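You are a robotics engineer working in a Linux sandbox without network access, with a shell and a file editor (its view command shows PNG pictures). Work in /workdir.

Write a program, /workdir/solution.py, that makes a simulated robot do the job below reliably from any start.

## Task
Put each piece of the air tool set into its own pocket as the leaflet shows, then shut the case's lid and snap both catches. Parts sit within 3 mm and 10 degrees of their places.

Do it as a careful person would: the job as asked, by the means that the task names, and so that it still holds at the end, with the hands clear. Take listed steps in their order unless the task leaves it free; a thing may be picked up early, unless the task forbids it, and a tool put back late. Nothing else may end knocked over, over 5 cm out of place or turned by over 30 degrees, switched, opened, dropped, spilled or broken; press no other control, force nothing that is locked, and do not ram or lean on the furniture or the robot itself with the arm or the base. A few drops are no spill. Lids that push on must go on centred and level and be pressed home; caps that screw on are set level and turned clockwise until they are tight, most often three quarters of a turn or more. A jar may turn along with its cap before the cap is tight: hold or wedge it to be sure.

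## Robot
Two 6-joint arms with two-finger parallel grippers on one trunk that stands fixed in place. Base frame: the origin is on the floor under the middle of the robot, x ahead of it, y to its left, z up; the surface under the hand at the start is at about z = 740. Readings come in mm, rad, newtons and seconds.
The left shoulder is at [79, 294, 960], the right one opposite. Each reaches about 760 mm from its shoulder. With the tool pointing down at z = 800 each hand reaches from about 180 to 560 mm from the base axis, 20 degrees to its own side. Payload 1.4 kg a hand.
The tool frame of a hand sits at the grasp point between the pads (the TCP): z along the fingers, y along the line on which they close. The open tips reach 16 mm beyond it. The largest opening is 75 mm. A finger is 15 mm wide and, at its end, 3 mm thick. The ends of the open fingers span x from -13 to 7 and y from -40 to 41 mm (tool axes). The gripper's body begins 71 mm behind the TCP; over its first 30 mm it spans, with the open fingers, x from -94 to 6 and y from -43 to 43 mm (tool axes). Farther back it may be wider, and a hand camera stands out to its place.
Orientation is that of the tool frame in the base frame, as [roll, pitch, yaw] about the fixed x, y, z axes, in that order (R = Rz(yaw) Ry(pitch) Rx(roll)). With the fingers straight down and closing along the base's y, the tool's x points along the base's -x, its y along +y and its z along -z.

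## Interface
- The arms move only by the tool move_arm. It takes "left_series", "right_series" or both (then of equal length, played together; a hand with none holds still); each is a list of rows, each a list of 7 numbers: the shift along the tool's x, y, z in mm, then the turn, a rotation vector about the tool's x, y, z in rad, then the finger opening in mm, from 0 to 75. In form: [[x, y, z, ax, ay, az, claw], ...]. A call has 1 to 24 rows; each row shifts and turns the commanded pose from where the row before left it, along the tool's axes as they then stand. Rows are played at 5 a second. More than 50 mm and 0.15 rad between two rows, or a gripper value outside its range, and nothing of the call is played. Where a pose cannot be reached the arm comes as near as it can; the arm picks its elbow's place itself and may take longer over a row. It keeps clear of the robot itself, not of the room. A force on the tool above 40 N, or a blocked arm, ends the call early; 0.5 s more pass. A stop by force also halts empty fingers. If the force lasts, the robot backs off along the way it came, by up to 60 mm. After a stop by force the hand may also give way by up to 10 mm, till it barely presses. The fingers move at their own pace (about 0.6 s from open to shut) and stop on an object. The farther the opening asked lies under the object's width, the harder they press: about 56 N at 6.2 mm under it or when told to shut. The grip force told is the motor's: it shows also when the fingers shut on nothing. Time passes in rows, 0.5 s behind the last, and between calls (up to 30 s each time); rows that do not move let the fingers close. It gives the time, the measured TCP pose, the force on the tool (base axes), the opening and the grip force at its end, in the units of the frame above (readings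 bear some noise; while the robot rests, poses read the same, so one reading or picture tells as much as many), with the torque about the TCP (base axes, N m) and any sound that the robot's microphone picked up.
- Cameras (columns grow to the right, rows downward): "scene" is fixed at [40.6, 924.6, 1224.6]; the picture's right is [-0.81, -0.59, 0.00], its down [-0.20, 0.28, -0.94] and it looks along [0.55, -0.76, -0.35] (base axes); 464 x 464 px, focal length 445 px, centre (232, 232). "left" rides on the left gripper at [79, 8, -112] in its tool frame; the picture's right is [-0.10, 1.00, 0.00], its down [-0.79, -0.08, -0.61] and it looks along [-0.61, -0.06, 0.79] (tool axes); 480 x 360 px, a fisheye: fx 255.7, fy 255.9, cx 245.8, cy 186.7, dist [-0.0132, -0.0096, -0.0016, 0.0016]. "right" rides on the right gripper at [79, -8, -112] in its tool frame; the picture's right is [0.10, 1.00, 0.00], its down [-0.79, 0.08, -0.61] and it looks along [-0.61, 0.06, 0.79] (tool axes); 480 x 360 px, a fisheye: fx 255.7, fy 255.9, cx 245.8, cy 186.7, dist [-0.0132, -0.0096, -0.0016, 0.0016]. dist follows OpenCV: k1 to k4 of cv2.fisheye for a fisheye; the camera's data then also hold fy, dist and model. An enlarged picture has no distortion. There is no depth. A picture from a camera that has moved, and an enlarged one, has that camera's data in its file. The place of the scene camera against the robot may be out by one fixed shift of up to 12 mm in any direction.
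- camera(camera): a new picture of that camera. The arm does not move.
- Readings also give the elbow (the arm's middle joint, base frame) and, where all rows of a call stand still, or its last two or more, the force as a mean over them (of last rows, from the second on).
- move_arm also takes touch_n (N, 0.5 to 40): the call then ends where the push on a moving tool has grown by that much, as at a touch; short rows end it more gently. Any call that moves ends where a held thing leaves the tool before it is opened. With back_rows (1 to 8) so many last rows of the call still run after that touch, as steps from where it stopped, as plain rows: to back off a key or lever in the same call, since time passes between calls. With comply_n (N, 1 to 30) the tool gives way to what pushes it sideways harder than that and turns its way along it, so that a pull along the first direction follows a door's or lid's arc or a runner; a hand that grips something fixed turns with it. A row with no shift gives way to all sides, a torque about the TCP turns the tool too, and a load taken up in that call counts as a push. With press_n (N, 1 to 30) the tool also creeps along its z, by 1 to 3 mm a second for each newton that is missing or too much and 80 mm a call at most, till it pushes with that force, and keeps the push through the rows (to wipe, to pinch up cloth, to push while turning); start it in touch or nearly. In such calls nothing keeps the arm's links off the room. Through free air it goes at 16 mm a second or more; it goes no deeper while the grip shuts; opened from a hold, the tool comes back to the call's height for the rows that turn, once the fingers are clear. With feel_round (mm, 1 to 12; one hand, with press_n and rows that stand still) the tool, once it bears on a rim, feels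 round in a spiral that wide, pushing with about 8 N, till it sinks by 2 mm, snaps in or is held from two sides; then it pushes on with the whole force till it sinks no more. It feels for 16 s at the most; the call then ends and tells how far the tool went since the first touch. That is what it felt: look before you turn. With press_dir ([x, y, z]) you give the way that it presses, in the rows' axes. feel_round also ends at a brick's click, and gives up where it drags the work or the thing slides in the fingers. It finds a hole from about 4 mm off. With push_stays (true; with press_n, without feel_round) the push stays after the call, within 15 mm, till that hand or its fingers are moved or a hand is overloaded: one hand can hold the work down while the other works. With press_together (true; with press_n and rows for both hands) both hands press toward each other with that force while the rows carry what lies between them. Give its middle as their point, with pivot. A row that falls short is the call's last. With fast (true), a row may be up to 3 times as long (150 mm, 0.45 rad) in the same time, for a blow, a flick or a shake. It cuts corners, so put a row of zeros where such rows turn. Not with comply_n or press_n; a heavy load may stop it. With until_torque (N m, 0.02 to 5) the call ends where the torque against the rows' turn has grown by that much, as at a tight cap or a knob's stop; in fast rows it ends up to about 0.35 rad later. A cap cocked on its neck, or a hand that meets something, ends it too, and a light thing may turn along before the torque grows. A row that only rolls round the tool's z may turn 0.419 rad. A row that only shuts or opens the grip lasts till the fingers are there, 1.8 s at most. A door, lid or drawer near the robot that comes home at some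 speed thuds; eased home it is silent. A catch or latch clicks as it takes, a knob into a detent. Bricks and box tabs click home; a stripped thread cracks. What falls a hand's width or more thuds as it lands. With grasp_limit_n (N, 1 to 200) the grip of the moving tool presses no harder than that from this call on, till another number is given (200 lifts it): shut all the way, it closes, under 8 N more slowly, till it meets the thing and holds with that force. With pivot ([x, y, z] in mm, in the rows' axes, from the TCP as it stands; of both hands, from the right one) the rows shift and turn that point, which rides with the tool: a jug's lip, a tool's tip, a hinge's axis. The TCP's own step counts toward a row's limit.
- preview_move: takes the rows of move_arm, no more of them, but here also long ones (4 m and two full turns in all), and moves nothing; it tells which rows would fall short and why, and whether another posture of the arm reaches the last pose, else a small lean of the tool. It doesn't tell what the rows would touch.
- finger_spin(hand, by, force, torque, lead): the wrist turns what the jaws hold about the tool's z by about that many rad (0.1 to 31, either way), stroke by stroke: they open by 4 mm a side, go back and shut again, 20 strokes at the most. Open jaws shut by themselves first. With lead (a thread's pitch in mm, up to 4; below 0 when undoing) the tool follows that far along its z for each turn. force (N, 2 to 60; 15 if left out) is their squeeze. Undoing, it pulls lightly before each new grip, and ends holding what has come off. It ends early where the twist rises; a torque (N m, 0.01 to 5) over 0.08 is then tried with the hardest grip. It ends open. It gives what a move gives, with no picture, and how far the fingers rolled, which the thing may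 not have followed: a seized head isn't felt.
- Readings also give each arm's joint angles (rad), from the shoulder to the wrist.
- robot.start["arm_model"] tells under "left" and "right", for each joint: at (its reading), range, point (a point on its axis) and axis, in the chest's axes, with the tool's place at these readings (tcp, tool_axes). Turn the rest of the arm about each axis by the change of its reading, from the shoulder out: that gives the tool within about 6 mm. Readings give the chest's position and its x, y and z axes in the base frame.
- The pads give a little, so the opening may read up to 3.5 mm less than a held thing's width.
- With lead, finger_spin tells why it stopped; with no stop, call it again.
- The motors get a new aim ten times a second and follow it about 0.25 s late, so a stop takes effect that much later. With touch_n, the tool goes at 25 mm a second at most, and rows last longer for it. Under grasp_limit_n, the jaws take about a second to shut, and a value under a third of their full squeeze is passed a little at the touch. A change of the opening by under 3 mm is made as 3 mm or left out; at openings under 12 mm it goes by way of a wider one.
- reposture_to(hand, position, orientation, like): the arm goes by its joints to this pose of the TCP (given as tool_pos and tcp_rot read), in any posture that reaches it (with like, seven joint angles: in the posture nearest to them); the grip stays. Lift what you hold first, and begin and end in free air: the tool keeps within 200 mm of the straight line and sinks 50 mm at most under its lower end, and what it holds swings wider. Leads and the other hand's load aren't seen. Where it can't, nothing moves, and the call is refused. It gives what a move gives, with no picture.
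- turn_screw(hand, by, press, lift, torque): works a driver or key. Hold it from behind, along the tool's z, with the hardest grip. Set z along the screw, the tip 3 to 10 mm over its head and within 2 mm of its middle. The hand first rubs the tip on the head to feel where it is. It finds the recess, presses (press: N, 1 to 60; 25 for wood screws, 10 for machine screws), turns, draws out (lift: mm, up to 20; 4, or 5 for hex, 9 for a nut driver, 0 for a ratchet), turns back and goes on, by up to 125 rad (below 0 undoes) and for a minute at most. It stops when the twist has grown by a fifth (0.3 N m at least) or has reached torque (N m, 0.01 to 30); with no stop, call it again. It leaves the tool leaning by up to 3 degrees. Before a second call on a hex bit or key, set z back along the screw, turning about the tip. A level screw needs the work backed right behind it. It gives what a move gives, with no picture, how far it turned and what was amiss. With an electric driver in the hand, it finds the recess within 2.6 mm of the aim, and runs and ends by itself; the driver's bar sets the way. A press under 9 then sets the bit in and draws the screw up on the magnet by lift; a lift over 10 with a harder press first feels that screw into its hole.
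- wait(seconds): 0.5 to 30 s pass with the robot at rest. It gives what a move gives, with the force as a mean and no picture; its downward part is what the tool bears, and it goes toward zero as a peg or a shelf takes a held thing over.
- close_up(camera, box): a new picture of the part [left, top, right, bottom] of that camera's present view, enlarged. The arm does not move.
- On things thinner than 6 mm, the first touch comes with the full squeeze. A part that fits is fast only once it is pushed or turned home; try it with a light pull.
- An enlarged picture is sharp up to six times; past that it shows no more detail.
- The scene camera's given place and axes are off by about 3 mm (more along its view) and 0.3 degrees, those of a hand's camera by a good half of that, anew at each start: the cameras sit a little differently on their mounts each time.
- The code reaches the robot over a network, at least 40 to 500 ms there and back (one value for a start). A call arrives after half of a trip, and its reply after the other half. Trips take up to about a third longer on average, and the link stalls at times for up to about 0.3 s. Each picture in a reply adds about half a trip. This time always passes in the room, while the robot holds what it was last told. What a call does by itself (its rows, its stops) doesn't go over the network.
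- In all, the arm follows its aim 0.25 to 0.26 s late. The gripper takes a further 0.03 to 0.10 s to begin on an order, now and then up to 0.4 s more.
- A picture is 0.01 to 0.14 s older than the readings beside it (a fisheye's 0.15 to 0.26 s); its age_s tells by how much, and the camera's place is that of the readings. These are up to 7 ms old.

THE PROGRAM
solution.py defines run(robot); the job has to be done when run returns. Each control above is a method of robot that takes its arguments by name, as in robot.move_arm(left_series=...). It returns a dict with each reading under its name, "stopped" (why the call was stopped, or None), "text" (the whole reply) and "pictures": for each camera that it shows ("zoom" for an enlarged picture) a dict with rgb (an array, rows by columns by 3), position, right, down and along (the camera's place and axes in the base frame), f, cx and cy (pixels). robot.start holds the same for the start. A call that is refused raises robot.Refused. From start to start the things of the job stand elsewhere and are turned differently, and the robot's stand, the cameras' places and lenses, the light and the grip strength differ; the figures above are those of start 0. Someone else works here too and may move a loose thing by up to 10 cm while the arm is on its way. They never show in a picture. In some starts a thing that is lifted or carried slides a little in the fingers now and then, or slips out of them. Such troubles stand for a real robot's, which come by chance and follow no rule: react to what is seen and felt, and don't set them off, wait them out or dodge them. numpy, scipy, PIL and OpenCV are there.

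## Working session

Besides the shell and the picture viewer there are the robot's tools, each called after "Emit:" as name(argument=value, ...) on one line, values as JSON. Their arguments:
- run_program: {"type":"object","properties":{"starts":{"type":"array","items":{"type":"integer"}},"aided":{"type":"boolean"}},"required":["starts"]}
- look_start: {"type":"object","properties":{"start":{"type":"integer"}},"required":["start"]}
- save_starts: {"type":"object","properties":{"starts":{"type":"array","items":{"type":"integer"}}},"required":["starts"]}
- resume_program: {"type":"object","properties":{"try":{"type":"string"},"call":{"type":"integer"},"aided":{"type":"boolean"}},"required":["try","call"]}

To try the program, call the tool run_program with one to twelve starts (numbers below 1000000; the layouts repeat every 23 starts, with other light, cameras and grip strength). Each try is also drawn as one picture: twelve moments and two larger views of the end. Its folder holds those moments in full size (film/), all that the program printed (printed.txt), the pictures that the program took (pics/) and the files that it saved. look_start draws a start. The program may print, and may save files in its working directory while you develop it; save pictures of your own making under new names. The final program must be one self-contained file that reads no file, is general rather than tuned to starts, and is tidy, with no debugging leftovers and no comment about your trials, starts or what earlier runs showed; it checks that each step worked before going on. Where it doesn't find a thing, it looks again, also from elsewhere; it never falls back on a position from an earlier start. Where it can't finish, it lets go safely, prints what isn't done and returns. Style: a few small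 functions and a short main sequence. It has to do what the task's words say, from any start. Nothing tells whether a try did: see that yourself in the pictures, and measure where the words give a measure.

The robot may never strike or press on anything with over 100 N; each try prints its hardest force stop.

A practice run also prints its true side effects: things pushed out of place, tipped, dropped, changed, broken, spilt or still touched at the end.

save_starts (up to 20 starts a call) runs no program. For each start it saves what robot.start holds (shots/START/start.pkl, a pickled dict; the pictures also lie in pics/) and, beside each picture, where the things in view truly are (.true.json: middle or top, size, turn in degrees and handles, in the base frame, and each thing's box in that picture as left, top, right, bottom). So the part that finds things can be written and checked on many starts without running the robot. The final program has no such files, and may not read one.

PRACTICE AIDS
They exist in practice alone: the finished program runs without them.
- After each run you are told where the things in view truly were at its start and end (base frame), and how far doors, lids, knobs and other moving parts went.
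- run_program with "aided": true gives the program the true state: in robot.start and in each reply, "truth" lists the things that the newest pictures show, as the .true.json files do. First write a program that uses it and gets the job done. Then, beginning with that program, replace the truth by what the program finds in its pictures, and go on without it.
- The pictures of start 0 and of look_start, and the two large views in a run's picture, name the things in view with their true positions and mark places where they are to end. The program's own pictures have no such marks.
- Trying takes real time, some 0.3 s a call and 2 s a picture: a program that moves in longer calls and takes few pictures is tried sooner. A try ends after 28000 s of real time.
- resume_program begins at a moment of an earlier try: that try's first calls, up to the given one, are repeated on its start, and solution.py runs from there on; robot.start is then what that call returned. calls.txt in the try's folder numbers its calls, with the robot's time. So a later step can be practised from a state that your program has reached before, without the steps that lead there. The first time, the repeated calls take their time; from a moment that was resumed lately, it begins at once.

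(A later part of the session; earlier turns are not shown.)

```bash
cd /workdir; cat src/c_vision.py src/d_arm.py
```

```text
# ---------------------------------------------------------------- pictures

SPANS = 3, 2, 1.2, 0.8, 0.5     # how far a fit looks for edges, round by round


class View:
    """A picture, the true pose of its camera and the things known to stand in the way, as (shape, pose)."""

    def __init__(self, picture, camera, screens=()):
        self.picture, self.screens = picture, list(screens)
        self.camera, self.eye = camera, camera[:3, 3]
        self.rgb = cv2.GaussianBlur(picture['rgb'].astype(np.float32), (0, 0), 0.7)
        self.size, self.wood = np.array(self.rgb.shape[1::-1]), table_colour(self.rgb)

    def project(self, points):
        """Pixel indices of points; those behind the camera fall far outside."""
        lens = self.picture
        local = apply(inv(self.camera), points)
        flat = local[..., :2] / np.maximum(local[..., 2:], 1e-3)
        if 'dist' in lens:
            angle = np.arctan2(norm(local[..., :2], axis=-1), local[..., 2])[..., None]
            flat = unit(local[..., :2]) * angle * np.polyval([*lens['dist'][::-1], 1], angle ** 2)
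        return flat * (lens['f'], lens.get('fy', lens['f'])) + (lens['cx'] - 0.5, lens['cy'] - 0.5)

    def shows(self, points, margin=0):
        """Which of the points lie in the picture with nothing known before them."""
        pixels, rays = self.project(points), unit(points - self.eye)
        shown = ((pixels > margin) & (pixels < self.size - 1 - margin)).all(-1)
        for shape, T in self.screens:
            offset = apply(T, shape.middle) - self.eye
            near = shown & ((rays @ offset) ** 2 > offset @ offset - shape.radius ** 2)
            if near.any():
                shown[near] = shape.cast(apply(inv(T), self.eye), apply(inv(T), points[near]))[1] > 0.99
        return shown

    def flatten(self, frame, reach, scale):
        """The picture laid on a frame's xy plane, rows along x, and where it is valid."""
        xs, ys = (np.arange(-int(r * scale), int(r * scale) + 1) / scale for r in reach)
        points = apply(frame, np.stack(np.broadcast_arrays(xs[:, None], ys, 0), -1))
        pixels = np.clip(self.project(points), -9, 9999).astype(np.float32)
        spacing = norm(np.diff(pixels[len(xs) // 2, len(ys) // 2:][:2], axis=0))
        smooth = cv2.GaussianBlur(self.rgb, (0, 0), spacing * 0.35) if spacing > 1.8 else self.rgb
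        image = cv2.remap(smooth, pixels, None, cv2.INTER_LINEAR, borderMode=cv2.BORDER_REPLICATE)
        seen = self.shows(points[::3, ::3].reshape(-1, 3)).reshape(points[::3, ::3].shape[:2])
        seen = seen.repeat(3, 0).repeat(3, 1)[:len(xs), :len(ys)].astype(np.uint8)
        return image, cv2.erode(seen, np.ones((5, 5))) > 0

    def unveiled(self):
        """The view with haze evened out, so that parts show through the lid."""
        view = View(self.picture, self.camera, self.screens)
        small = cv2.resize(self.picture['rgb'], None, fx=0.25, fy=0.25, interpolation=cv2.INTER_AREA)
        ground = cv2.resize(cv2.medianBlur(small, 21), self.size.tolist()).astype(np.float32) + 1
        view.rgb = np.clip(self.wood * (1 + 1.8 * (self.rgb / ground - 1)), 0, 255).astype(np.float32)
        return view

    def bare(self, case):
        """The view with the foam and its pockets tinted like the table, so that what lies on them stands out."""
        view, labels = View(self.picture, self.camera, self.screens), np.zeros(self.rgb.shape[:2], np.uint8)
        for index, outline in enumerate(FOAM_OUTLINES):
            corners = np.clip(self.project(apply(case, prism(outline, 0, 0))), -4000, 4000)
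            cv2.fillPoly(labels, [np.round(corners * 8).astype(np.int32)], 2 if index else 1, shift=3)
        colours = [np.median(self.rgb[labels == i], 0) if i and i in labels else self.wood for i in range(3)]
        view.rgb = (self.wood + 8) * (self.rgb + 8) / (cv2.GaussianBlur(np.float32(colours)[labels], (0, 0), 1.2) + 8)
        view.rgb = np.float32(np.maximum(view.rgb - 8, 0))
        return view

    def edge_offsets(self, pixels, normals, span, white):
        """How far along each normal the best edge lies, in pixels, and how distinct it is.

        With white, only a rise to the foam's brightness counts as an edge.
        """
        steps = np.arange(-int(2 * span) - 4, int(2 * span) + 5) / 2
        spots = (pixels[:, None] + steps[:, None] * normals[:, None]).transpose(2, 0, 1)[::-1]
        line = np.stack([map_coordinates(self.rgb[..., c], spots, order=1, mode='nearest') for c in range(3)], -1)
        change, steps = line[:, 4:] - line[:, :-4], steps[2:-2]
        if white:
            level = np.percentile(line.min(2), 90)
            strength = change[..., 1] / (0.2 * level) * ramp(line[:, 4:].min(2) / level, 0.4, 0.6)
        else:
            strength = norm(change, axis=2) / (0.12 * norm(line[:, 2:-2], axis=2) + 6)
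        peaks = (strength[:, 1:-1] >= strength[:, 2:]) & (strength[:, 1:-1] >= strength[:, :-2])
        merit = peaks * np.tanh(strength[:, 1:-1] / 2) * np.exp(-0.7 * (steps[1:-1] / span) ** 2)
        rows, best = np.arange(len(pixels)), merit.argmax(1) + 1
        before, peak, after = (strength[rows, best + i] for i in (-1, 0, 1))
        offsets = steps[best] + np.clip(0.25 * (before - after) / np.minimum(before - 2 * peak + after, -1e-6), -1, 1)
        return offsets, ramp(peak, 0.3, 1) * (merit.max(1) > 0)


def fit(view, shape, guess, slack, spans=(2.5, 1.5, 1, 0.7, 0.5), yaw=0):
    """Refine the pose of a shape (None for the foam) on its edges; gives the pose and the share of edges met.

    slack is how far the guess may be off, in mm and degrees: along and about its own axes, turned by yaw.
    """
    centre = pose(shape.middle if shape else (0, 0, 0)) @ turned(Z, yaw)
    slack = np.r_[slack[:3], np.radians(slack[3:])]
    moved = lambda x: guess @ centre @ pose(x[:3] * slack[:3], x[3:] * slack[3:]) @ inv(centre)
    x, met = np.zeros(6), 0.0
    for span in spans:
        T = moved(x)
        points, tangents, normals = shape.edges(apply(inv(T), view.eye)) if shape else FOAM_EDGES
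        shown = view.shows(apply(T, points + normals), 4) & view.shows(apply(T, points - normals), 4)
        if shown.sum() < 25:
            return T, 0.0
        points, tangents, normals = points[shown], tangents[shown], normals[shown]
        pixels, ahead, beside = (view.project(apply(T, points + way * 0.1)) for way in (0, tangents, normals))
        across = unit(ahead - pixels)[:, ::-1] * (1, -1)
        across *= np.sign(np.sum(across * (beside - pixels), 1))[:, None]
        scale = np.median(norm(beside - pixels, axis=1)) * 10
        offsets, weights = view.edge_offsets(pixels, across, max(span * scale, 1.5), white=not shape)
        miss = lambda x: (np.sum((view.project(apply(moved(x), points)) - pixels) * across, 1) - offsets) / scale
        slopes = np.array([(miss(x + 0.01 * axis) - miss(x)) / 0.01 for axis in np.eye(6)]).T
        for _ in range(4):
            errors = miss(x)
            trust = slopes.T * weights / (1 + (3 * errors / span) ** 2) * 1500 / len(points)
            x = x - np.linalg.solve(trust @ slopes + np.eye(6), trust @ errors + x)
        met = np.mean(weights * (abs(miss(x)) < 0.3 + 0.6 / scale))
    return moved(x), met


def spot_case(view, guess, reach, yaws, sizes):
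    """Rough pose of the case, from the best match of the foam's pattern round the guess."""
    scale = 0.4
    image, seen = view.flatten(guess, np.add(reach, (150, 200)), scale)
    light = image.min(2)
    level = 0.8 * np.percentile(light[seen], 100 - 2.2e5 / light.size)
    white = np.where(light > level, 1, -1).astype(np.float32) * seen
    matches = []
    for yaw, size in itertools.product(yaws, sizes):
        stamp = np.zeros((121, 161), np.float32)
        layers = [(FOAM_OUTLINES[0] * 1.15, -1), (FOAM_OUTLINES[0], 1)] + [(o, -1) for o in FOAM_OUTLINES[1:]]
        for outline, value in layers:
            corners = (outline @ turned(Z, yaw)[:2, :2].T * size * scale)[:, ::-1] + (80, 60)
            cv2.fillPoly(stamp, [np.round(corners * 8).astype(np.int32)], value, shift=3)
        _, score, _, (col, row) = cv2.minMaxLoc(cv2.matchTemplate(white, stamp / size, cv2.TM_CCORR))
        matches.append((score, yaw, size, *(np.array([row + 60.5, col + 80.5]) - np.array(white.shape) / 2) / scale))
    _, yaw, size, x, y = max(matches)
    T = guess @ pose((x, y, 0)) @ turned(Z, yaw)
    T[:3, 3] = view.eye + (T[:3, 3] - view.eye) / size
    return T


def fit_case(view, guess, spans):
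    return fit(view, None, guess, (20, 20, 20, 6, 6, 6), spans)


def foam_brightness(view, case):
    """How bright the foam shows against the table; a shut lid dims it."""
    points = apply(case, FOAM_EDGES[0] + 2 * FOAM_EDGES[2])
    cols, rows = view.project(points[view.shows(points)]).astype(int).T
    return np.percentile(view.rgb[rows, cols, 1], 65) / view.wood[1]


# ---------------------------------------------------------------- telling the parts from the table

STAMP = 105     # side of a template, in pixels


def table_colour(rgb):
    pixels = rgb[::4, ::4].reshape(-1, 3) + 1
    warm, red = np.log(pixels[:, 0] / pixels[:, 2]), np.log(pixels[:, 0] / pixels[:, 1])
    wooden = (warm > 0.15) & (warm < 0.8) & (red < 0.35) & (pixels[:, 0] > 70)
    return np.median(pixels[wooden] if wooden.sum() > 200 else pixels, 0)


def colour_maps(image, wood):
    """How black, blue, brassy and grey each pixel is, against the table's colour."""
    level = np.log((image + 8) / (wood + 8))
    warm = level[..., 0] - level[..., 2]
    blue, brass = ramp(-warm, 0.7, 1.1), ramp(warm, 0.2, 0.5)
    black = ramp(-level.mean(2), 0.65, 1) * (1 - blue) * (1 - brass)
    return np.dstack([black, blue, brass, ramp(-warm, 0.12, 0.28) * (1 - blue) * (1 - black)]).astype(np.float32)


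def edge_map(image, full):
    """Edges as vectors at twice their angle, of length 1 from the contrast full on."""
    gx, gy = (cv2.Sobel(image, cv2.CV_32F, *order) / 8 for order in ((1, 0), (0, 1)))
    cosine, sine = (np.einsum('ijk->ij', product) for product in (gx * gx - gy * gy, 2 * gx * gy))
    size = np.hypot(cosine, sine) + 1e-9
    return np.dstack([cosine, sine]) * (ramp(np.sqrt(size), full / 4, full) / size)[..., None]


def picture_maps(view, frame, reach, scale):
    """The four colour maps and the two edge maps of a square on a frame's plane."""
    image, seen = view.flatten(frame, (reach, reach), scale)
    return np.dstack([colour_maps(image, view.wood), edge_map(np.log(image + 15), 0.1)]) * seen[..., None]


def stamp(shape, T, eye, scale):
    """Weights that score picture_maps for a posed shape; T and the eye are in the maps' frame."""
    solids = [apply(T, solid) for solid in shape.solids]
    labels = np.full((STAMP, STAMP), 9, np.uint8)
    for i in np.argsort([-norm(solid.mean(0) - eye) for solid in solids]):
        flat = (eye + (solids[i] - eye) * eye[2] / (eye[2] - solids[i][:, 2:]))[:, 1::-1] * scale + STAMP // 2
        label = GREY if shape.colours[i] == CHROME else int(shape.colours[i])
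        cv2.fillConvexPoly(labels, cv2.convexHull(np.round(flat * 8).astype(np.int32)), label, shift=3)
    layers = (labels[..., None] == np.arange(5)).astype(np.float32)
    edges = edge_map(cv2.GaussianBlur(layers, (0, 0), 0.7), 0.3)
    inner, outer = (cv2.dilate(np.float32(labels < 9), np.ones((size, size))) for size in (5, 13))
    rim = (outer - inner)[..., None] / np.sum(outer - inner)
    areas = np.sqrt(np.bincount(labels.ravel())[:4], dtype=np.float32)
    return np.dstack([layers[..., :4] / (areas * areas.sum() + 1) - rim, edges / np.sum(edges ** 2)]) / 2


def matches(view, shape, poses, play):
    """(score, pose) for each of the poses, which share their middle and may shift across the line of sight by play."""
    middle = apply(poses[0], shape.middle)
    frame = pose(middle)
    frame[:3, :3] = np.linalg.svd((middle - view.eye)[None])[2][::-1].T
    reach = shape.radius + 0.6 * play + 8
    scale = (STAMP // 2 + 0.01) / reach
    spectrum = fft.rfft2(picture_maps(view, frame, reach, scale), axes=(0, 1))
    shifts = fft.fftfreq(STAMP) * STAMP / scale
    allowed = np.hypot(shifts[:, None], shifts) <= play
    for T in poses:
        weights = fft.rfft2(stamp(shape, inv(frame) @ T, apply(inv(frame), view.eye), scale), axes=(0, 1))
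        scores = fft.irfft2(np.einsum('ijk,ijk->ij', spectrum, weights.conj()), (STAMP, STAMP))
        row, col = np.unravel_index(np.where(allowed, scores, -1).argmax(), scores.shape)
        yield scores[row, col], pose(frame[:3, :2] @ shifts[[row, col]]) @ T


def match(view, shape, poses, play):
    return max(matches(view, shape, poses, play), key=merit_of)


def swivelled(shape, T, axis, degrees):
    """A pose turned round the shape's middle, about an axis of the base frame."""
    middle = apply(T, shape.middle)
    return pose(middle) @ turned(axis, degrees) @ pose(-middle) @ T


def grounded(shape, T, eye, floor):
    """A pose slid along the line of sight until the shape rests at a height."""
    ray = apply(T, shape.middle) - eye
    return pose(ray * (floor - apply(T, shape.points)[:, 2].min()) / ray[2]) @ T


def track(view, part):
    """The pose of a part that is thought to lie within some mm of where it did, and the share of its edges met."""
    shape, lean = part.kind.shape, 0.3 if part.stands else 4
    slack = (5, 5, 4, lean, lean, 6 if part.kind.period else 0.1)
    guesses = part.pose, match(view, shape, [part.pose], 14)[1]
    return max((fit(view, shape, guess, slack, SPANS) for guess in guesses), key=lambda entry: entry[1])


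def best_heading(view, kind, stance, spot, floor):
    """The best (score, pose) of a kind that rests in a stance on a floor and shows near a spot."""
    T = grounded(kind.shape, pose(spot - apply(stance, kind.shape.middle)) @ stance, view.eye, floor)
    yaws = np.arange(0, 360 if 1 < tilt(stance) < 179 else kind.period or 1, kind.yaw_step)
    score, T = match(view, kind.shape, [swivelled(kind.shape, T, Z, yaw) for yaw in yaws], 0.5 * kind.radius + 6)
    return score, grounded(kind.shape, T, view.eye, floor)


def likely_spots(view, centre, reach, kinds):
    """The (kind, spot) in a level square where black, blue, brass and edges lie together in enough amounts."""
    maps = picture_maps(view, pose(centre), reach, 1)
    amounts = cv2.blur(np.dstack([maps[..., :3], norm(maps[..., 4:], axis=2)]), (3, 3))[::3, ::3]
    for kind in kinds:
        sigma, needs = 0.65 * kind.radius, np.r_[kind.areas, 30 * kind.radius]
        near = (cv2.GaussianBlur(amounts, (0, 0), sigma / 3) * 2 * np.pi * sigma ** 2 / (needs + 1))[..., needs > 60]
        merit = np.prod(near / (near + 0.6), 2)
        peaks = merit == cv2.dilate(merit, np.ones((int(sigma / 3) * 2 + 1,) * 2))
        for row, col in np.argwhere(peaks & (near.min(2) > 0.07)):
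            yield kind, centre + (3 * row - reach, 3 * col - reach, 0)


def candidates(view, centre, reach, kinds):
    """Where in a square of the table the kinds may lie the right way up, as (score, kind, pose, view)."""
< truncated lines 269-314 >
...nd]
    rays = [unit(middle - view.eye) for view, middle in zip(views, middles)]
    trusts = [1.001 * np.eye(3) - np.outer(ray, ray) for ray in rays]
    meeting = np.linalg.solve(sum(trusts), sum(trust @ middle for trust, middle in zip(trusts, middles)))
    return np.mean([score for score, _ in found]), pose(meeting - middles[0]) @ found[0][1]


def settle(views, kind, T):
    """Turn and shift a pose any way until it suits the views best. Gives (merit, pose)."""
    shape, mets = kind.shape, []
    score, T = agreed(views, shape, [T], 22)
    for step in (20, 20, 10, 10):
        turns = [swivelled(shape, T, axis, angle) for axis in (X, Y, Z) for angle in (-step, step)]
        score, T = agreed(views, shape, [T] + turns, 8)
    for view in views:
        seen, met = fit(view, shape, T, (3, 3, 3, 5, 5, 5), SPANS)
        T, mets = pose(apply(T, shape.middle) - apply(seen, shape.middle)) @ seen, mets + [met]
    roll = np.degrees(np.arctan2(T[2, 0], T[2, 2])) if kind.rolls else 0
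    return score + np.mean(mets), swivelled(shape, T, T[:3, 1], roll)


def shows_through(view, case, shape, T):
    """The share of the foam's edges that show although a shape at that pose would hide them."""
    sides = np.array([apply(case, FOAM_EDGES[0] + way * FOAM_EDGES[2]) for way in (1.5, -1.5)])
    hidden = shape.cast(apply(inv(T), view.eye), apply(inv(T), sides.reshape(-1, 3)))[1] < 1
    sides = sides[:, hidden.reshape(2, -1).all(0)]
    cols, rows = view.project(sides[:, view.shows(sides[0], 9)]).round().astype(int).transpose(2, 0, 1)
    foam, pocket = view.rgb[..., 1].take(rows * view.size[0] + cols, mode='clip')
    return np.sum((foam > 0.8 * view.wood[1]) & (pocket < 0.7 * foam)) / (len(foam) + 5)


def fallen_poses(views, case, kind, spots, tries):
    """How a part may lie in any posture near the spots, each a (point, floor), as (merit, pose), the best first.

    Of the rough matches, no more than tries in one place are followed up.
    """
    bare, found, chosen = [view.bare(case) for view in views], [], []
    doubt = lambda T: np.mean([shows_through(view, case, kind.shape, T) for view in views])
    for view, (spot, floor) in itertools.product(bare, spots):
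        leanings = [turned(X, angle) for angle in (30, 60, 120) if floor > TABLE and kind.period <= 60]
        found += [best_heading(view, kind, stance, spot, floor) for stance in kind.stances + leanings]
    found = [(score - 0.4 * doubt(T), Part(kind, T)) for score, T in found if score > 0.15]
    for _, part in sorted(found, key=merit_of, reverse=True):
        if sum(norm(part.middle - other.middle) < 25 for other in chosen) < tries:
            chosen.append(part)
    settled = [settle(bare, kind, part.pose) for part in chosen[:16]]
    return sorted(((merit - 0.7 * doubt(T), T) for merit, T in settled), key=merit_of, reverse=True)


def shows_seated(view, part, case):
    """The share of a packed part's edges that show where they belong."""
    view = View(view.picture, view.camera, view.screens + [(TRAY, case)])
    slack = (1, 1, 0.005, 0.01, 0.01, 1 if part.kind.period else 0.01)
    seen, met = fit(view, part.kind.shape, part.pose, slack, (2, 1.2, 0.8, 0.5))
    return met if distance(seen, part.pose) < 3 else 0.0

# ---------------------------------------------------------------- arms

JOINT_RANGE = np.array([(-2.5, 2.9), (-1.45, 1.97), (0.42, 2.95), (-1.45, 1.45), (0.15, 3.0), (-1.98, 1.98)])
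SAG = np.radians([0, 0.7, 0.5, 6, -4, 0])                       # bend of each joint per unit of gravity_load
BACKLASH = np.radians([0.155, 0.05, 0.02, 0.03, 0.05, 0.05])    # half the play between a motor and its link
DRAG = np.radians([0.31, 0.6, 0.45, 0.32, 0.26, 0.3])           # how far a moving link trails its command
LEVER = np.array([450, 450, 350, 240, 170, 70])                 # mm that a joint moves the load per radian
STRETCHED = 0.72                                                # with less bend the elbow is slow and erratic
WRIST = np.array([-44, 0, -166.3])                              # where the last two axes meet, in the tool frame


def gravity_load(q):
    forearm = q[1] + q[2] - np.pi / 2
    wrist = 0.153 * math.cos(forearm + q[3])
    elbow = wrist + 0.456 * math.cos(forearm) + 0.112 * math.sin(forearm)
    return np.array([0, elbow + 0.828 * math.sin(q[1]), elbow, wrist, -0.078 * math.cos(q[4]), 0])


def camera_pose(picture):
    axes = np.c_[picture['right'], picture['down'], picture['along']]
    return pose(picture['position'], Rotation.from_matrix(axes).as_rotvec())


class Arm:
    """One arm with its gripper and camera. Joint angles q are true ones; only the motors' are read and commanded."""

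    def __init__(self, robot, side):
        self.robot, self.side, self.sign = robot, side, 1 if side == 'left' else -1
        self.shoulder = np.array([60, 300 * self.sign, 960.0])
        self.lens = robot.start['pictures'][side]
        self.last_read = self.read_pose(robot.start)
        self.given_mount = inv(self.last_read) @ camera_pose(self.lens)
        self.errors = np.zeros(15)      # of the joints' zeros, of the camera's mount and of the readings' origin
        self.pinch = None               # where the camera sees the fingertips, in its own frame
        self.motors = self.inverse(self.last_read)
        self.command = self.motors.copy()
        self.play = np.zeros(6)
        self.gap, self.opening = robot.start[side + '_finger_gap'], 75.0
        self.load = None                # the part in the jaws
        self.grip = None                # its pose in the tool frame
        self.grasp = None               # how it was taken
        self.sinks = 1.0                # how much too deep the fingers tend to go down on a part
        self.clicked = False            # whether the last move made a catch click

    def call(self, control, **arguments):
        try:
            return getattr(self.robot, control)(**arguments)
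        except self.robot.Refused as refusal:
            raise Trouble(f'the robot refused a call: {refusal}') from refusal

    def read_pose(self, reply):
        return pose(reply[self.side + '_tool_pos'],
                    Rotation.from_euler('xyz', reply[self.side + '_tcp_rot']).as_rotvec())

    def note(self, reply):
        self.last_read, self.gap = self.read_pose(reply), reply[self.side + '_finger_gap']
        before, self.motors = self.motors, self.inverse(pose(self.shift) @ self.last_read)
        self.play = np.clip(self.play - (self.motors - before), -BACKLASH, BACKLASH)

    def frames(self, q):
        """Frames of the elbow, the wrist and the tool."""
        shoulder = pose(self.base, Z * -self.sign * q[0]) @ pose(X * 20, Y * q[1])
        elbow = shoulder @ pose(Z * 264, Y * (q[2] - np.pi / 2))
        wrist = elbow @ pose((245, 0, 60), Y * (q[3] - np.pi / 2))
        flange = wrist @ pose(Z * -74, X * self.sign * (q[4] - np.pi / 2)) @ pose(turn=Z * self.sign * q[5])
        return elbow, wrist, flange @ turned(Y, 180) @ pose(-WRIST)

    def forward(self, q):
        return self.frames(q)[2]

    def inverse(self, T):
        """The joint angles of a tool pose, whatever their ranges; the arm is stretched where it falls short."""
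        x, y, z = (apply(T, WRIST) - self.base).tolist()
        azimuth = math.atan2(y, x)
        R = (pose(turn=(0, 0, -azimuth)) @ T).tolist()
        pitch, roll, spin = math.atan2(-R[0][2], -R[2][2]), math.asin(R[1][2]), math.atan2(-R[1][0], R[1][1])
        out, up = math.hypot(x, y) - 20 + 74 * math.sin(pitch), z + 74 * math.cos(pitch)
        upper, lower = 264, math.hypot(245, 60)
        bend = math.acos(min(max((out ** 2 + up ** 2 - upper ** 2 - lower ** 2) / (2 * upper * lower), -1), 1))
        shoulder = math.atan2(out, up) - math.atan2(lower * math.sin(bend), upper + lower * math.cos(bend))
        elbow = bend + math.atan2(60, 245)
        return np.array([-self.sign * azimuth, shoulder, elbow, pitch + math.pi - shoulder - elbow,
                         math.pi / 2 + self.sign * roll, self.sign * spin])

    def motors_for(self, q):
        return q - self.errors[:6] - SAG * gravity_load(q)

    def reading(self, q):
        """The tool pose that is read at joint angles."""
        return pose(-self.shift) @ self.forward(self.motors_for(q))

    def elbow(self, T):
        """The elbow's angle at a tool pose, with or without the shift of the readings, whichever is straighter."""
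        return min(self.inverse(T)[2], self.inverse(pose(self.shift) @ T)[2])

    def room(self, q):
        """The least angle that any joint has left before its stop or the arm's full stretch."""
        motors = self.motors_for(q)
        return min(*(motors - JOINT_RANGE[:, 0]), *(JOINT_RANGE[:, 1] - motors), q[2] - JOINT_RANGE[2, 0])

    @property
    def shift(self):
        return self.errors[12:]

    @property
    def base(self):
        return self.shoulder + self.shift

    @property
    def bent(self):
        """The joint angles but for the errors of their zeros."""
        return self.motors + self.play + SAG * gravity_load(self.motors + self.errors[:6])

    @property
    def q(self):
        return self.bent + self.errors[:6]

    @property
    def tool(self):
        return self.forward(self.q)

    @property
    def mount(self):
        return self.given_mount @ pose(self.errors[6:9], self.errors[9:12])

    def give_up_aim(self, reply):
        """After a row fell short, let the command be the measured pose, as it is after other stops. Gives why."""
        with contextlib.suppress(Trouble):
            self.call('reposture_to', hand=self.side, position=reply[self.side + '_tool_pos'],
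                      orientation=reply[self.side + '_tcp_rot'], like=reply[self.side + '_joint angles'])
        return 'a pose is out of reach'

    def run(self, commands, still=0, **options):
        """Play commanded motor angles, one a row. Gives why the move stopped early, or None."""
        rows = []
        for a, b in itertools.pairwise(map(self.forward, (self.command, *commands))):
            count = int(max(norm(twist(inv(a) @ b).reshape(2, 3), axis=1) / (48, 0.14))) + 1
            rows += [twist(inv(blend(a, b, i / count)) @ blend(a, b, (i + 1) / count)) for i in range(count)]
        rows += [np.zeros(6)] * (still + 5 if still and commands and commands[-1][2] < STRETCHED else still)
        self.clicked = False
        for first in range(0, len(rows), 24):
            series = [[*map(float, row), float(self.opening)] for row in rows[first:first + 24]]
            reply = self.call('move_arm', **{self.side + '_series': series}, **options)
            stopped = reply['stopped'] or ('out of reach' in reply['text'] and self.give_up_aim(reply))
            self.clicked |= 'click' in str(reply.get('heard'))
            if stopped:
                break
        self.note(reply)
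        self.command = self.motors.copy() if stopped else [self.command, *commands][-1]
        if self.load and (self.gap < max(self.grasp.width - 7, 3) or 'left the tool' in str(stopped)):
            part, self.load = self.load, None
            part.pose = self.tool @ self.grip
            raise Trouble(f'the {part.kind.name} slipped out of the jaws')
        return stopped

    def follow(self, path, pace=35, **options):
        """Go through joint angles with a gentle start and end, in rows of at most pace mm that lead the friction."""
        path = [self.q, *path]
        fine = np.vstack([np.linspace(a, b, 8, endpoint=False) for a, b in zip(path, path[1:])] + path[-1:])
        steps = np.array([twist(inv(a) @ b) for a, b in itertools.pairwise(map(self.forward, fine))])
        run = np.r_[0, np.cumsum(np.maximum(norm(steps[:, :3], axis=1), norm(steps[:, 3:], axis=1) * 320) / pace)]
        rows = np.arange(int(run[-1]) + 3)
        marks = np.cumsum(np.minimum(np.minimum(rows, rows[::-1]) + 1, 3))
        commands, last, lead = [], path[0], self.command - self.motors_for(path[0])
        for q in np.array([np.interp(marks * run[-1] / marks[-1], run, joint) for joint in fine.T]).T:
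            last, lead = q, np.clip(lead + 3 * (q - last), -DRAG, DRAG)
            commands.append(self.motors_for(q) + lead)
        return self.run(commands, **options)

    def line(self, T, pace=15, **options):
        """Move the tool straight to a pose."""
        n = int(distance(self.tool, T) / 15) + 1
        return self.follow([self.inverse(blend(self.tool, T, (i + 1) / n)) for i in range(n)], pace, **options)

    def lower(self, T, **options):
        """Come down slowly onto a pose; where the readings then show a miss, rise and aim off by it.

        The options hold for the first descent only, since friction in turning round feels like a touch.
        """
        aim, tolerance = T, 2 if self.elbow(T) > STRETCHED - 0.1 else 5
        for _ in range(3):
            stopped = self.follow([self.inverse(raised(aim, 10)), self.inverse(aim)], 2.2, still=1, **options)
            if stopped or distance(self.tool, T) < tolerance:
                break
            aim, options = pose(0.8 * (T - self.tool)[:3, 3]) @ aim, {}
        return stopped

    def nudge(self, shift, turn=(0, 0, 0)):
        """Shift the command rather than the aim, so that small steps add up until the friction gives."""
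        return self.run([self.command + self.inverse(pose(shift) @ self.tool @ pose(turn=turn)) - self.q], still=2)

    def jaws(self, opening, **options):
        self.opening = float(np.clip(opening, 0, 75))
        return self.run([], still=3, **options)

    def screens(self):
        """The gripper and its load, as things that block the camera's view."""
        solids = PALM[:1] + [finger for solid in FINGER for finger in both_fingers(solid, self.gap)]
        screens = [(Shape(*((BLACK, solid) for solid in solids)), self.tool)]
        return screens + ([(self.load.kind.shape, self.tool @ self.grip)] if self.load else [])

    def box(self, point, radius):
        """The square of the camera's picture that holds a ball."""
        whole = View(self.lens, self.tool @ self.mount)
        half = np.clip(self.lens['f'] * np.arctan2(radius, norm(point - whole.eye)), 30, 150)
        middle = np.clip(whole.project(point), half, whole.size - half)
        return [int(v) for v in np.r_[middle - half, middle + half]]

    def look(self, point=None, radius=0):
        """A picture taken with the arm at rest: of the whole view, or enlarged round a point."""
        for _ in range(4):
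            if radius:
                picture = self.call('close_up', camera=self.side, box=self.box(point, radius))['pictures']['zoom']
            else:
                picture = self.call('camera', camera=self.side)['pictures'][self.side]
            if distance(camera_pose(picture), self.last_read @ self.given_mount) < 1.8:
                break
            self.note(self.call('wait', seconds=1))
        return View(picture, self.tool @ self.mount, self.screens())
```

```bash
cd /workdir; sed -n 262,318p src/c_vision.py; cat src/e_plan.py
```

```text
        peaks = merit == cv2.dilate(merit, np.ones((int(sigma / 3) * 2 + 1,) * 2))
        for row, col in np.argwhere(peaks & (near.min(2) > 0.07)):
            yield kind, centre + (3 * row - reach, 3 * col - reach, 0)


def candidates(view, centre, reach, kinds):
    """Where in a square of the table the kinds may lie the right way up, as (score, kind, pose, view)."""
    for kind, spot in likely_spots(view, np.array([*centre[:2], TABLE]), reach, kinds):
        score, T = best_heading(view, kind, pose(), spot, TABLE)
        if score > 0.25:
            yaws = np.linspace(-0.5, 0.5, 5) * kind.yaw_step if kind.period else [0]
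            score, T = match(view, kind.shape, [swivelled(kind.shape, T, Z, yaw) for yaw in yaws], 8)
            yield score, kind, grounded(kind.shape, T, view.eye, TABLE), view


def overlap(a, b):
    """Whether two parts seem to lie in the same place."""
    return (a.kind.shape.apart(apply(inv(a.pose), [b.middle])) < 10
            or b.kind.shape.apart(apply(inv(b.pose), [a.middle])) < 10 or norm(a.middle - b.middle) < 25)


def identify(found, parts, counts):
    """The further parts that best explain the candidates, with no more of a kind in all than counts allows."""
    ranked, known = [], list(parts)
    for score, kind, T, view in found:
        if score > 0.3:
            seen, met = fit(view, kind.shape, T, (5, 5, 2, 0.3, 0.3, 10 if kind.period else 0.3))
            if met > 0.45 and score + met > 1.05:
                rank = (score + met) * (kind.areas.sum() + 100) ** 0.12
                ranked.append((rank, Part(kind, raised(seen, T[2, 3] - seen[2, 3]))))
    for _, part in sorted(ranked, key=merit_of, reverse=True):
        if sum(p.kind is part.kind for p in known) < counts[part.kind] and not any(overlap(part, p) for p in known):
            known.append(part)
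    return known[len(parts):]


def recognise(looks, counts, known=()):
    """The known parts and the others in looks, each a (view, centre, reach). A find is blanked out to show more."""
    parts = list(known)
    while looks:
        kinds = [kind for kind in KINDS if sum(part.kind is kind for part in parts) < counts[kind]]
        new = identify([found for look in looks for found in candidates(*look, kinds)], parts, counts)
        looks = [look for look in looks if kinds and any(norm(part.middle - look[1]) < 1.4 * look[2] for part in new)]
        for view, _, _ in looks:
            view.screens += [(part.kind.shape, part.pose) for part in new]
        parts += new
    return parts


def agreed(views, shape, poses, play):
    """The best (score, pose) in all views together, moved to where their lines of sight to it meet."""
    found = max(zip(*(matches(view, shape, poses, play) for view in views)), key=lambda row: sum(map(merit_of, row)))
    middles = [apply(T, shape.middle) for _, T in found]
    rays = [unit(middle - view.eye) for view, middle in zip(views, middles)]
    trusts = [1.001 * np.eye(3) - np.outer(ray, ray) for ray in rays]
    meeting = np.linalg.solve(sum(trusts), sum(trust @ middle for trust, middle in zip(trusts, middles)))
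    return np.mean([score for score, _ in found]), pose(meeting - middles[0]) @ found[0][1]

# ---------------------------------------------------------------- the workplace, and ways through it

CHANCE = np.random.default_rng(0)
BODY = [((-200, -400, 0), (166, 400, 850)), ((-200, -400, 0), (30, 400, 1100)),
        ((-200, 225, 0), (125, 375, 1020)), ((-200, -375, 0), (125, -225, 1020))]


@dataclass
class Site:
    """What is known of the workplace."""
    arms: list
    case: np.ndarray = None
    home: np.ndarray = None     # where the case stood at first
    drawn: float = 0        # how far it has been drawn from there toward the robot
    steep: bool = False     # whether the hand on the lid points down, as it has to for sliding the case
    lid: float = LID_OPEN
    holder: Arm = None      # the arm that holds the lid
    tab_miss: np.ndarray = 0    # how far that arm has to aim off at the open lid's tab
    loose: list = field(default_factory=list)
    packed: list = field(default_factory=list)
    handled: list = field(default_factory=list)     # their last poses tell where to look for a missing one
    standing: list = field(default_factory=list)    # spots where the table is known to bear
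    stalls: int = 0         # how often a part was gone for since the last one was packed

    def whim(self):
        """A random cost, which grows while the work makes no headway so that other ways get tried."""
        return np.clip(self.stalls - 2, 0, 4) * CHANCE.uniform(-1, 1)

    def other(self, arm):
        return self.arms[arm is self.arms[0]]

    def free_arms(self):
        return [arm for arm in self.arms if arm is not self.holder]

    def nearest_arm(self, point):
        return min(self.free_arms(), key=lambda arm: norm(arm.base - point))

    def counts(self):
        """How many of each kind are still to lie about."""
        taken = [part.kind for part in self.packed + [arm.load for arm in self.arms] if part]
        return {kind: len(kind.seats) - taken.count(kind) for kind in KINDS}

    def missing(self, kind):
        return self.counts()[kind] - sum(part.kind is kind for part in self.loose)

    def free_seats(self, kind):
        taken = [part.seat for part in self.packed if part.kind is kind]
        return [seat for seat in kind.seats if all(distance(seat, other) > 9 for other in taken)]

    def floor(self, point):
        """The height of the table or the foam below a point."""
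        x, y, _ = apply(inv(self.case), point)
        return self.case[2, 3] if -90 < x < 100 and abs(y) < 146 else TABLE

    def move_case(self, case):
        self.case = case
        for part in self.packed:
            part.pose = case @ part.seat

    def supposing(self, drawn, **changes):
        """A copy to plan with, in which the case is drawn that far."""
        case = self.case if drawn == self.drawn else self.home @ pose(X * -drawn)
        packed = [replace(part, pose=case @ part.seat) for part in self.packed]
        return replace(self, case=case, drawn=drawn, steep=self.steep or drawn > 0, packed=packed, **changes)

    def tab_pose(self, angle):
        """The tool pose that pinches the ends of the lid's tab, so that it can pivot between the pads."""
        shut = np.interp(self.case[0, 3], (400, 490), (-12, -50))       # steep near the robot's body
        shut = max(shut, -20) if self.steep else shut
        pitch = np.interp(angle, (0, 15, 70, LID_OPEN), (shut, shut - 8, -70, -78))
        tab = apply(self.case @ lid_frame(angle), TAB) + self.tab_miss * angle / LID_OPEN
        return hand(tab, heading(self.case), pitch) @ pose((1, 0, -10.5))

    def boxes(self, arm, skip=()):
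        """What an arm has to keep off, as (inverse pose, middle, half size). skip holds parts, 'table', 'idle arm'."""
        near = arm.inverse(hand((320, 100 * arm.sign, 790), 0, -35))
        body = arm.forward(near) @ inv(arm.reading(near))       # the robot guards it by its readings
        lid, other = self.case @ lid_frame(self.lid), self.other(arm)
        boxes = [*((body, *box) for box in BODY), (self.case, (-87, -142, -FOAM_HEIGHT), (96, 142, 0)),
                 (lid, LID.low, LID.high), (lid, (-199, -26, 11), (-177, 26, 19))]
        boxes += [(self.case @ catch, *box) for catch in CATCHES
                  for box in (((-33, -16, 0), (0, 16, 24)), ((-6, -21, -9), (6, 21, 6)))]
        if 'table' not in skip:
            boxes += [(pose(), (-999, -999, 0), (1999, 999, TABLE))]
        if 'idle arm' not in skip or other is self.holder:
            q = other.inverse(self.tab_pose(self.lid)) if other is self.holder else other.q
            elbow, wrist, tool = other.frames(q)
            boxes += [(elbow, (-60, -50, -50), (290, 50, 105)), (wrist, (-50, -45, -115), (100, 45, 45)),
                      (tool, (-100, -55, -200), (105, 55, -60)), (tool, (-60, -50, -60), (8, 50, 16))]
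        for part in self.loose + self.packed:
            if part not in skip:
                boxes += [(part.pose, *box) for box in part.kind.boxes]
        frames, lows, highs = map(np.array, zip(*boxes))
        return inv(frames), (lows + highs) / 2, (highs - lows) / 2


def gap_to(boxes, points, radii=0):
    """The least distance from balls to boxes; below zero where they overlap."""
    frames, middles, halves = boxes
    centre = (points.min(0) + points.max(0)) / 2
    rough = np.max(abs(frames[:, :3, :3] @ centre + frames[:, :3, 3] - middles) - halves, 1)
    least, reach = 99.0, np.max(norm(points - centre, axis=1) + radii)
    for i in np.argsort(rough):
        if rough[i] - reach < least:
            out = abs(apply(frames[i], points) - middles[i]) - halves[i]
            least = min(least, np.min(norm(np.maximum(out, 0), axis=1) + np.minimum(out.max(1), 0) - radii))
    return least


def clearance(arm, q, boxes, gap, load=None):
    """Room round the arm and its load (points in the tool frame), with more asked for the bulky links."""
    elbow, wrist, tool = arm.frames(q)
    forearm = apply(elbow, [(x, 0, 60) for x in range(40, 250, 40)])
    upper_arm, all_but_body = np.linspace(arm.base, elbow[:3, 3], 6), [column[len(BODY):] for column in boxes]
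    room = min(gap_to(boxes, apply(tool, np.vstack(both_fingers(FINGER_SKIN, gap)))), gap_to(boxes, forearm, 48),
               gap_to(all_but_body, upper_arm, np.array([55] * 5 + [68])),
               gap_to(boxes, apply(tool, PALM_SKIN), 3), gap_to(boxes, apply(wrist, WRIST_SKIN), 6))
    return room if load is None else min(room, gap_to(boxes, apply(tool, load)))


def stride(a, b):
    return norm((a - b) * LEVER)


def sidestep(arm, q, toward, chance):
    """Random joint angles near a posture, mostly above it and nearer to the shoulder and to another posture."""
    T, size = arm.forward(q), chance.uniform(15, 110)
    shift = size * (0.8 * Z + 0.3 * unit(arm.base - T[:3, 3]) + chance.normal(0, 0.45, 3))
    q = arm.inverse(pose(shift) @ T @ pose(turn=chance.normal(0, size / 1500, 3)))
    q[2] = max(q[2], STRETCHED)
    return np.clip(q + (toward - q) * chance.uniform() ** 4 / 2, JOINT_RANGE[:, 0] + 0.1, JOINT_RANGE[:, 1] - 0.1)


def route(site, arm, goal, margin):
    """A free way to joint angles, or None. The room kept grows from what each end has up to the margin."""
    boxes, chance = site.boxes(arm), np.random.default_rng(0)
    load = apply(arm.grip, arm.load.kind.skin) if arm.load else None
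    room = lambda q: clearance(arm, q, boxes, max(arm.gap, arm.opening), load)
    ends = [(q, room(q) - 1) for q in (arm.q, goal)]
    safe = lambda q: room(q) >= min(margin, *(spare + margin / 250 * stride(q, end) for end, spare in ends))
    free = lambda a, b: all(map(safe, chance.permutation(np.linspace(a, b, int(stride(a, b) / margin) + 3))))
    trees, way = ([[arm.q]], [[goal]]), [arm.q, goal]
    for count in range(0 if free(*way) else 500):
        tree, other = trees[count % 2], trees[1 - count % 2]
        branch = tree[int(len(tree) * chance.uniform() ** 0.7)]
        q = sidestep(arm, branch[-1], other[0][0], chance)
        if free(branch[-1], q):
            tree.append(branch + [q])
            nearest = sorted(other, key=lambda twig: stride(twig[-1], q) + chance.uniform(0, 200))[0]
            if free(q, nearest[-1]):
                way = (tree[-1] + nearest[::-1])[::-1 if count % 2 else 1]
                break
        way = None
    for skip in (3, 2, 1, 1) if way else ():
        for i in range(len(way) - skip - 2, -1, -1):
            if i + skip + 1 < len(way) and free(way[i], way[i + skip + 1]):
                del way[i + 1:i + skip + 1]
    return way and way[1:]


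def check(stopped):
    if stopped:
        raise Trouble(f'an arm was stopped: {stopped}')


def park_pose(arm):
    return hand((190, 500 * arm.sign, 1000), 50 * arm.sign, -12)


def park(site, arm):
    if arm is not site.holder and distance(arm.tool, park_pose(arm)) > 60:
        travel(site, arm, park_pose(arm), park_other=False)


def travel(site, arm, T, park_other=True):
    """Take the tool to a pose through free air, with the other arm out of the way."""
    if park_other:
        park(site, site.other(arm))
    for margin, pace in ((25, 35), (10, 15)):
        path = route(site, arm, arm.inverse(T), margin)
        if path:
            check(arm.follow(path, pace, still=1))
            arm.command = arm.command + 0.25 * (arm.q - path[-1])       # the command is never read, only inferred
            return
    raise Trouble(f'no free way for the {arm.side} arm')


def viewpoint(arm, point, yaw, pitch, range_):
    """A tool pose from which the camera sees a point at that range, clear of the fingers."""
    T = hand((0, 0, 0), yaw, pitch)
    return pose(point - apply(T, arm.mount[:3, 3] + range_ * unit(np.array([-0.3, 0, 1])))) @ T


def can_stand(site, arm, T, margin):
    q = arm.inverse(T)
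    return (arm.room(q) > 0.06 and arm.elbow(T) > STRETCHED
            and clearance(arm, q, site.boxes(arm, ['idle arm']), 75) > margin)


def face(site, arm, point, turn, pitch, range_):
    """Go to look at a point, as nearly as can be from that turn round it. Gives whether there is such a place."""
    turns = *np.linspace(turn, 0, 4), 25, -25, 50, -50
    for margin, turn, lean, more in itertools.product((30, 12), turns, (0, 8, 16, 30), (0, 60, 120)):
        T = viewpoint(arm, point, azimuth(arm, point) + turn * arm.sign, pitch - lean, range_ + more)
        if can_stand(site, arm, T, margin):
            travel(site, arm, T)
            return True
    return False


def azimuth(arm, point):
    return np.degrees(np.arctan2(point[1] - arm.base[1], point[0] - arm.base[0]))


# ---------------------------------------------------------------- finding the case and calibrating on it

def search_case(site):
    """Look for the case from where the hands are, then from other places."""
    for spot in (None, (450, 0), (450, 200), (450, -200)):
        for arm in site.arms:
            if spot:
                arm.follow([arm.inverse(hand((300, spot[1] / 2 + 220 * arm.sign, 1040), -25 * arm.sign, -15))])
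            view = arm.look()
            rough = spot_case(view, pose((480, 0, TABLE + FOAM_HEIGHT)), (220, 280), range(-24, 25, 4),
                              (0.88, 0.94, 1, 1.06, 1.12))
            case, met = fit_case(view, rough, (12, 8, 5, 3, 2, 1.5, 1))
            if met > 0.7:
                return levelled(case)
    raise Trouble('the case was not found')


def relocate_case(site, arm):
    """Look at the case from above and note where it now stands and whether its lid is open."""
    for turn, pitch, range_ in ((0, -10, 360), (30, -20, 420), (-20, 0, 320)):
        middle = site.case[:3, 3]
        for radius, reach in ((165, 15), (300, 130)) if face(site, arm, middle, turn, pitch, range_) else ():
            view = arm.look(middle, radius)
            rough = spot_case(view, site.case, (reach, reach), range(-reach // 12 * 3, reach // 4 + 3, 3), [1])
            view.screens += [(part.kind.shape, rough @ part.seat) for part in site.packed]
            case, met = fit_case(view, rough, (6, 4, 2, 1, 0.7))
            lid = LID_OPEN if met > 0.35 and foam_brightness(view, case) > 1.05 else 0
            if met > (0.65 if lid else 0.35):
                site.lid = lid
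                return site.move_case(levelled(case))
    raise Trouble('the case was not found again')


def levelled(case):
    return pose((*case[:2, 3], TABLE + FOAM_HEIGHT)) @ turned(Z, heading(case))


def sight_fingers(arm):
    """Note where the fingertips lie before the hand's camera, if they stand out well enough."""
    backs = Shape(*((BLACK, finger) for solid in FINGER for finger in both_fingers(solid, arm.gap + 1.5)))
    view = arm.look(apply(arm.tool, (20, 0, 45)), 65)
    seen, met = fit(View(view.picture, view.camera), backs, arm.tool, (3, 3, 3, 0.05, 0.05, 0.05), (5, *SPANS))
    if met > 0.85:
        arm.pinch = apply(inv(view.camera) @ seen, PINCH)


def solve_errors(site, sightings):
    """Fit both arms' errors and the case's place to sightings: (arm, its bent angles, its camera in the case).

    Gives the sightings that agree with the fit.
    """
    spread = np.tile(np.r_[np.radians([1, 1, 1, 3, 3, 3]), 1.2, 1.2, 3, np.radians([0.25] * 3), 15, 15, 5], 2)
    first = site.case

    def misses(x):
        site.arms[0].errors, site.arms[1].errors = (x[:30] * spread).reshape(2, 15)
        site.case = first @ pose((x[30], x[31], 0), Z * x[32] / 100)
        rows = []
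        for arm, bent, camera in sightings:
            tool = arm.forward(q := bent + arm.errors[:6])
            rows += [twist(inv(tool) @ site.case @ camera @ inv(arm.mount)) * (2, 2, 2, 450, 450, 450),
                     (tool - arm.reading(q))[:3, 3] / 25]       # the fingertips lie near where they are read
        rows += [4 * (apply(arm.mount, arm.pinch) - PINCH) for arm in site.arms if arm.pinch is not None]
        return np.concatenate([*rows, x[:30], x[30:] / 30])

    start = np.r_[np.ravel([arm.errors for arm in site.arms]) / spread, 0, 0, 0]
    left = misses(least_squares(misses, start, loss='soft_l1', f_scale=2, max_nfev=15).x)
    return [sighting for i, sighting in enumerate(sightings) if norm(left[9 * i:9 * i + 6]) < 15]


def calibrate(site):
    """Find the case, and learn from views of it in many postures where the hands and cameras truly are."""
    site.case, sightings = search_case(site), []
    for arm in site.arms:
        seen = len(sightings)
        for turn, pitch, range_, aside in ((0, -10, 360, 0), (50, -15, 300, 40), (75, 5, 260, -40), (15, -40, 330, -70),
                                           (0, 10, 230, 80), (-45, 0, 250, -50), (-70, -15, 300, 60),
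                                           (-20, -35, 250, 0), (25, -15, 210, -60), (0, -25, 440, 0)):
            middle = apply(site.case, (-20, aside * arm.sign, 0))
            stands = (viewpoint(arm, middle, azimuth(arm, middle) + turn * arm.sign * share, pitch - lean, range_)
                      for share in (1, 0.7, 0.4) for lean in (0, 15, 30))
            T = next((T for T in stands if can_stand(site, arm, T, 45)), None)
            if T is None:
                continue
            travel(site, arm, T)
            if arm.pinch is None:
                sight_fingers(arm)
            view = arm.look(site.case[:3, 3], 165)
            rough = spot_case(view, site.case, (50, 50), (-6, -3, 0, 3, 6), (0.94, 1, 1.06))
            case, met = fit_case(view, rough, (8, 5, 3, 2, 1, 0.7))
            if met > 0.7:
                sightings.append((arm, arm.bent, inv(case) @ view.camera))
                solve_errors(site, sightings)
        if len(sightings) - seen < 4:
            raise Trouble(f'the {arm.side} hand could not be calibrated')
    solve_errors(site, solve_errors(site, sightings))
    site.home = site.case
```

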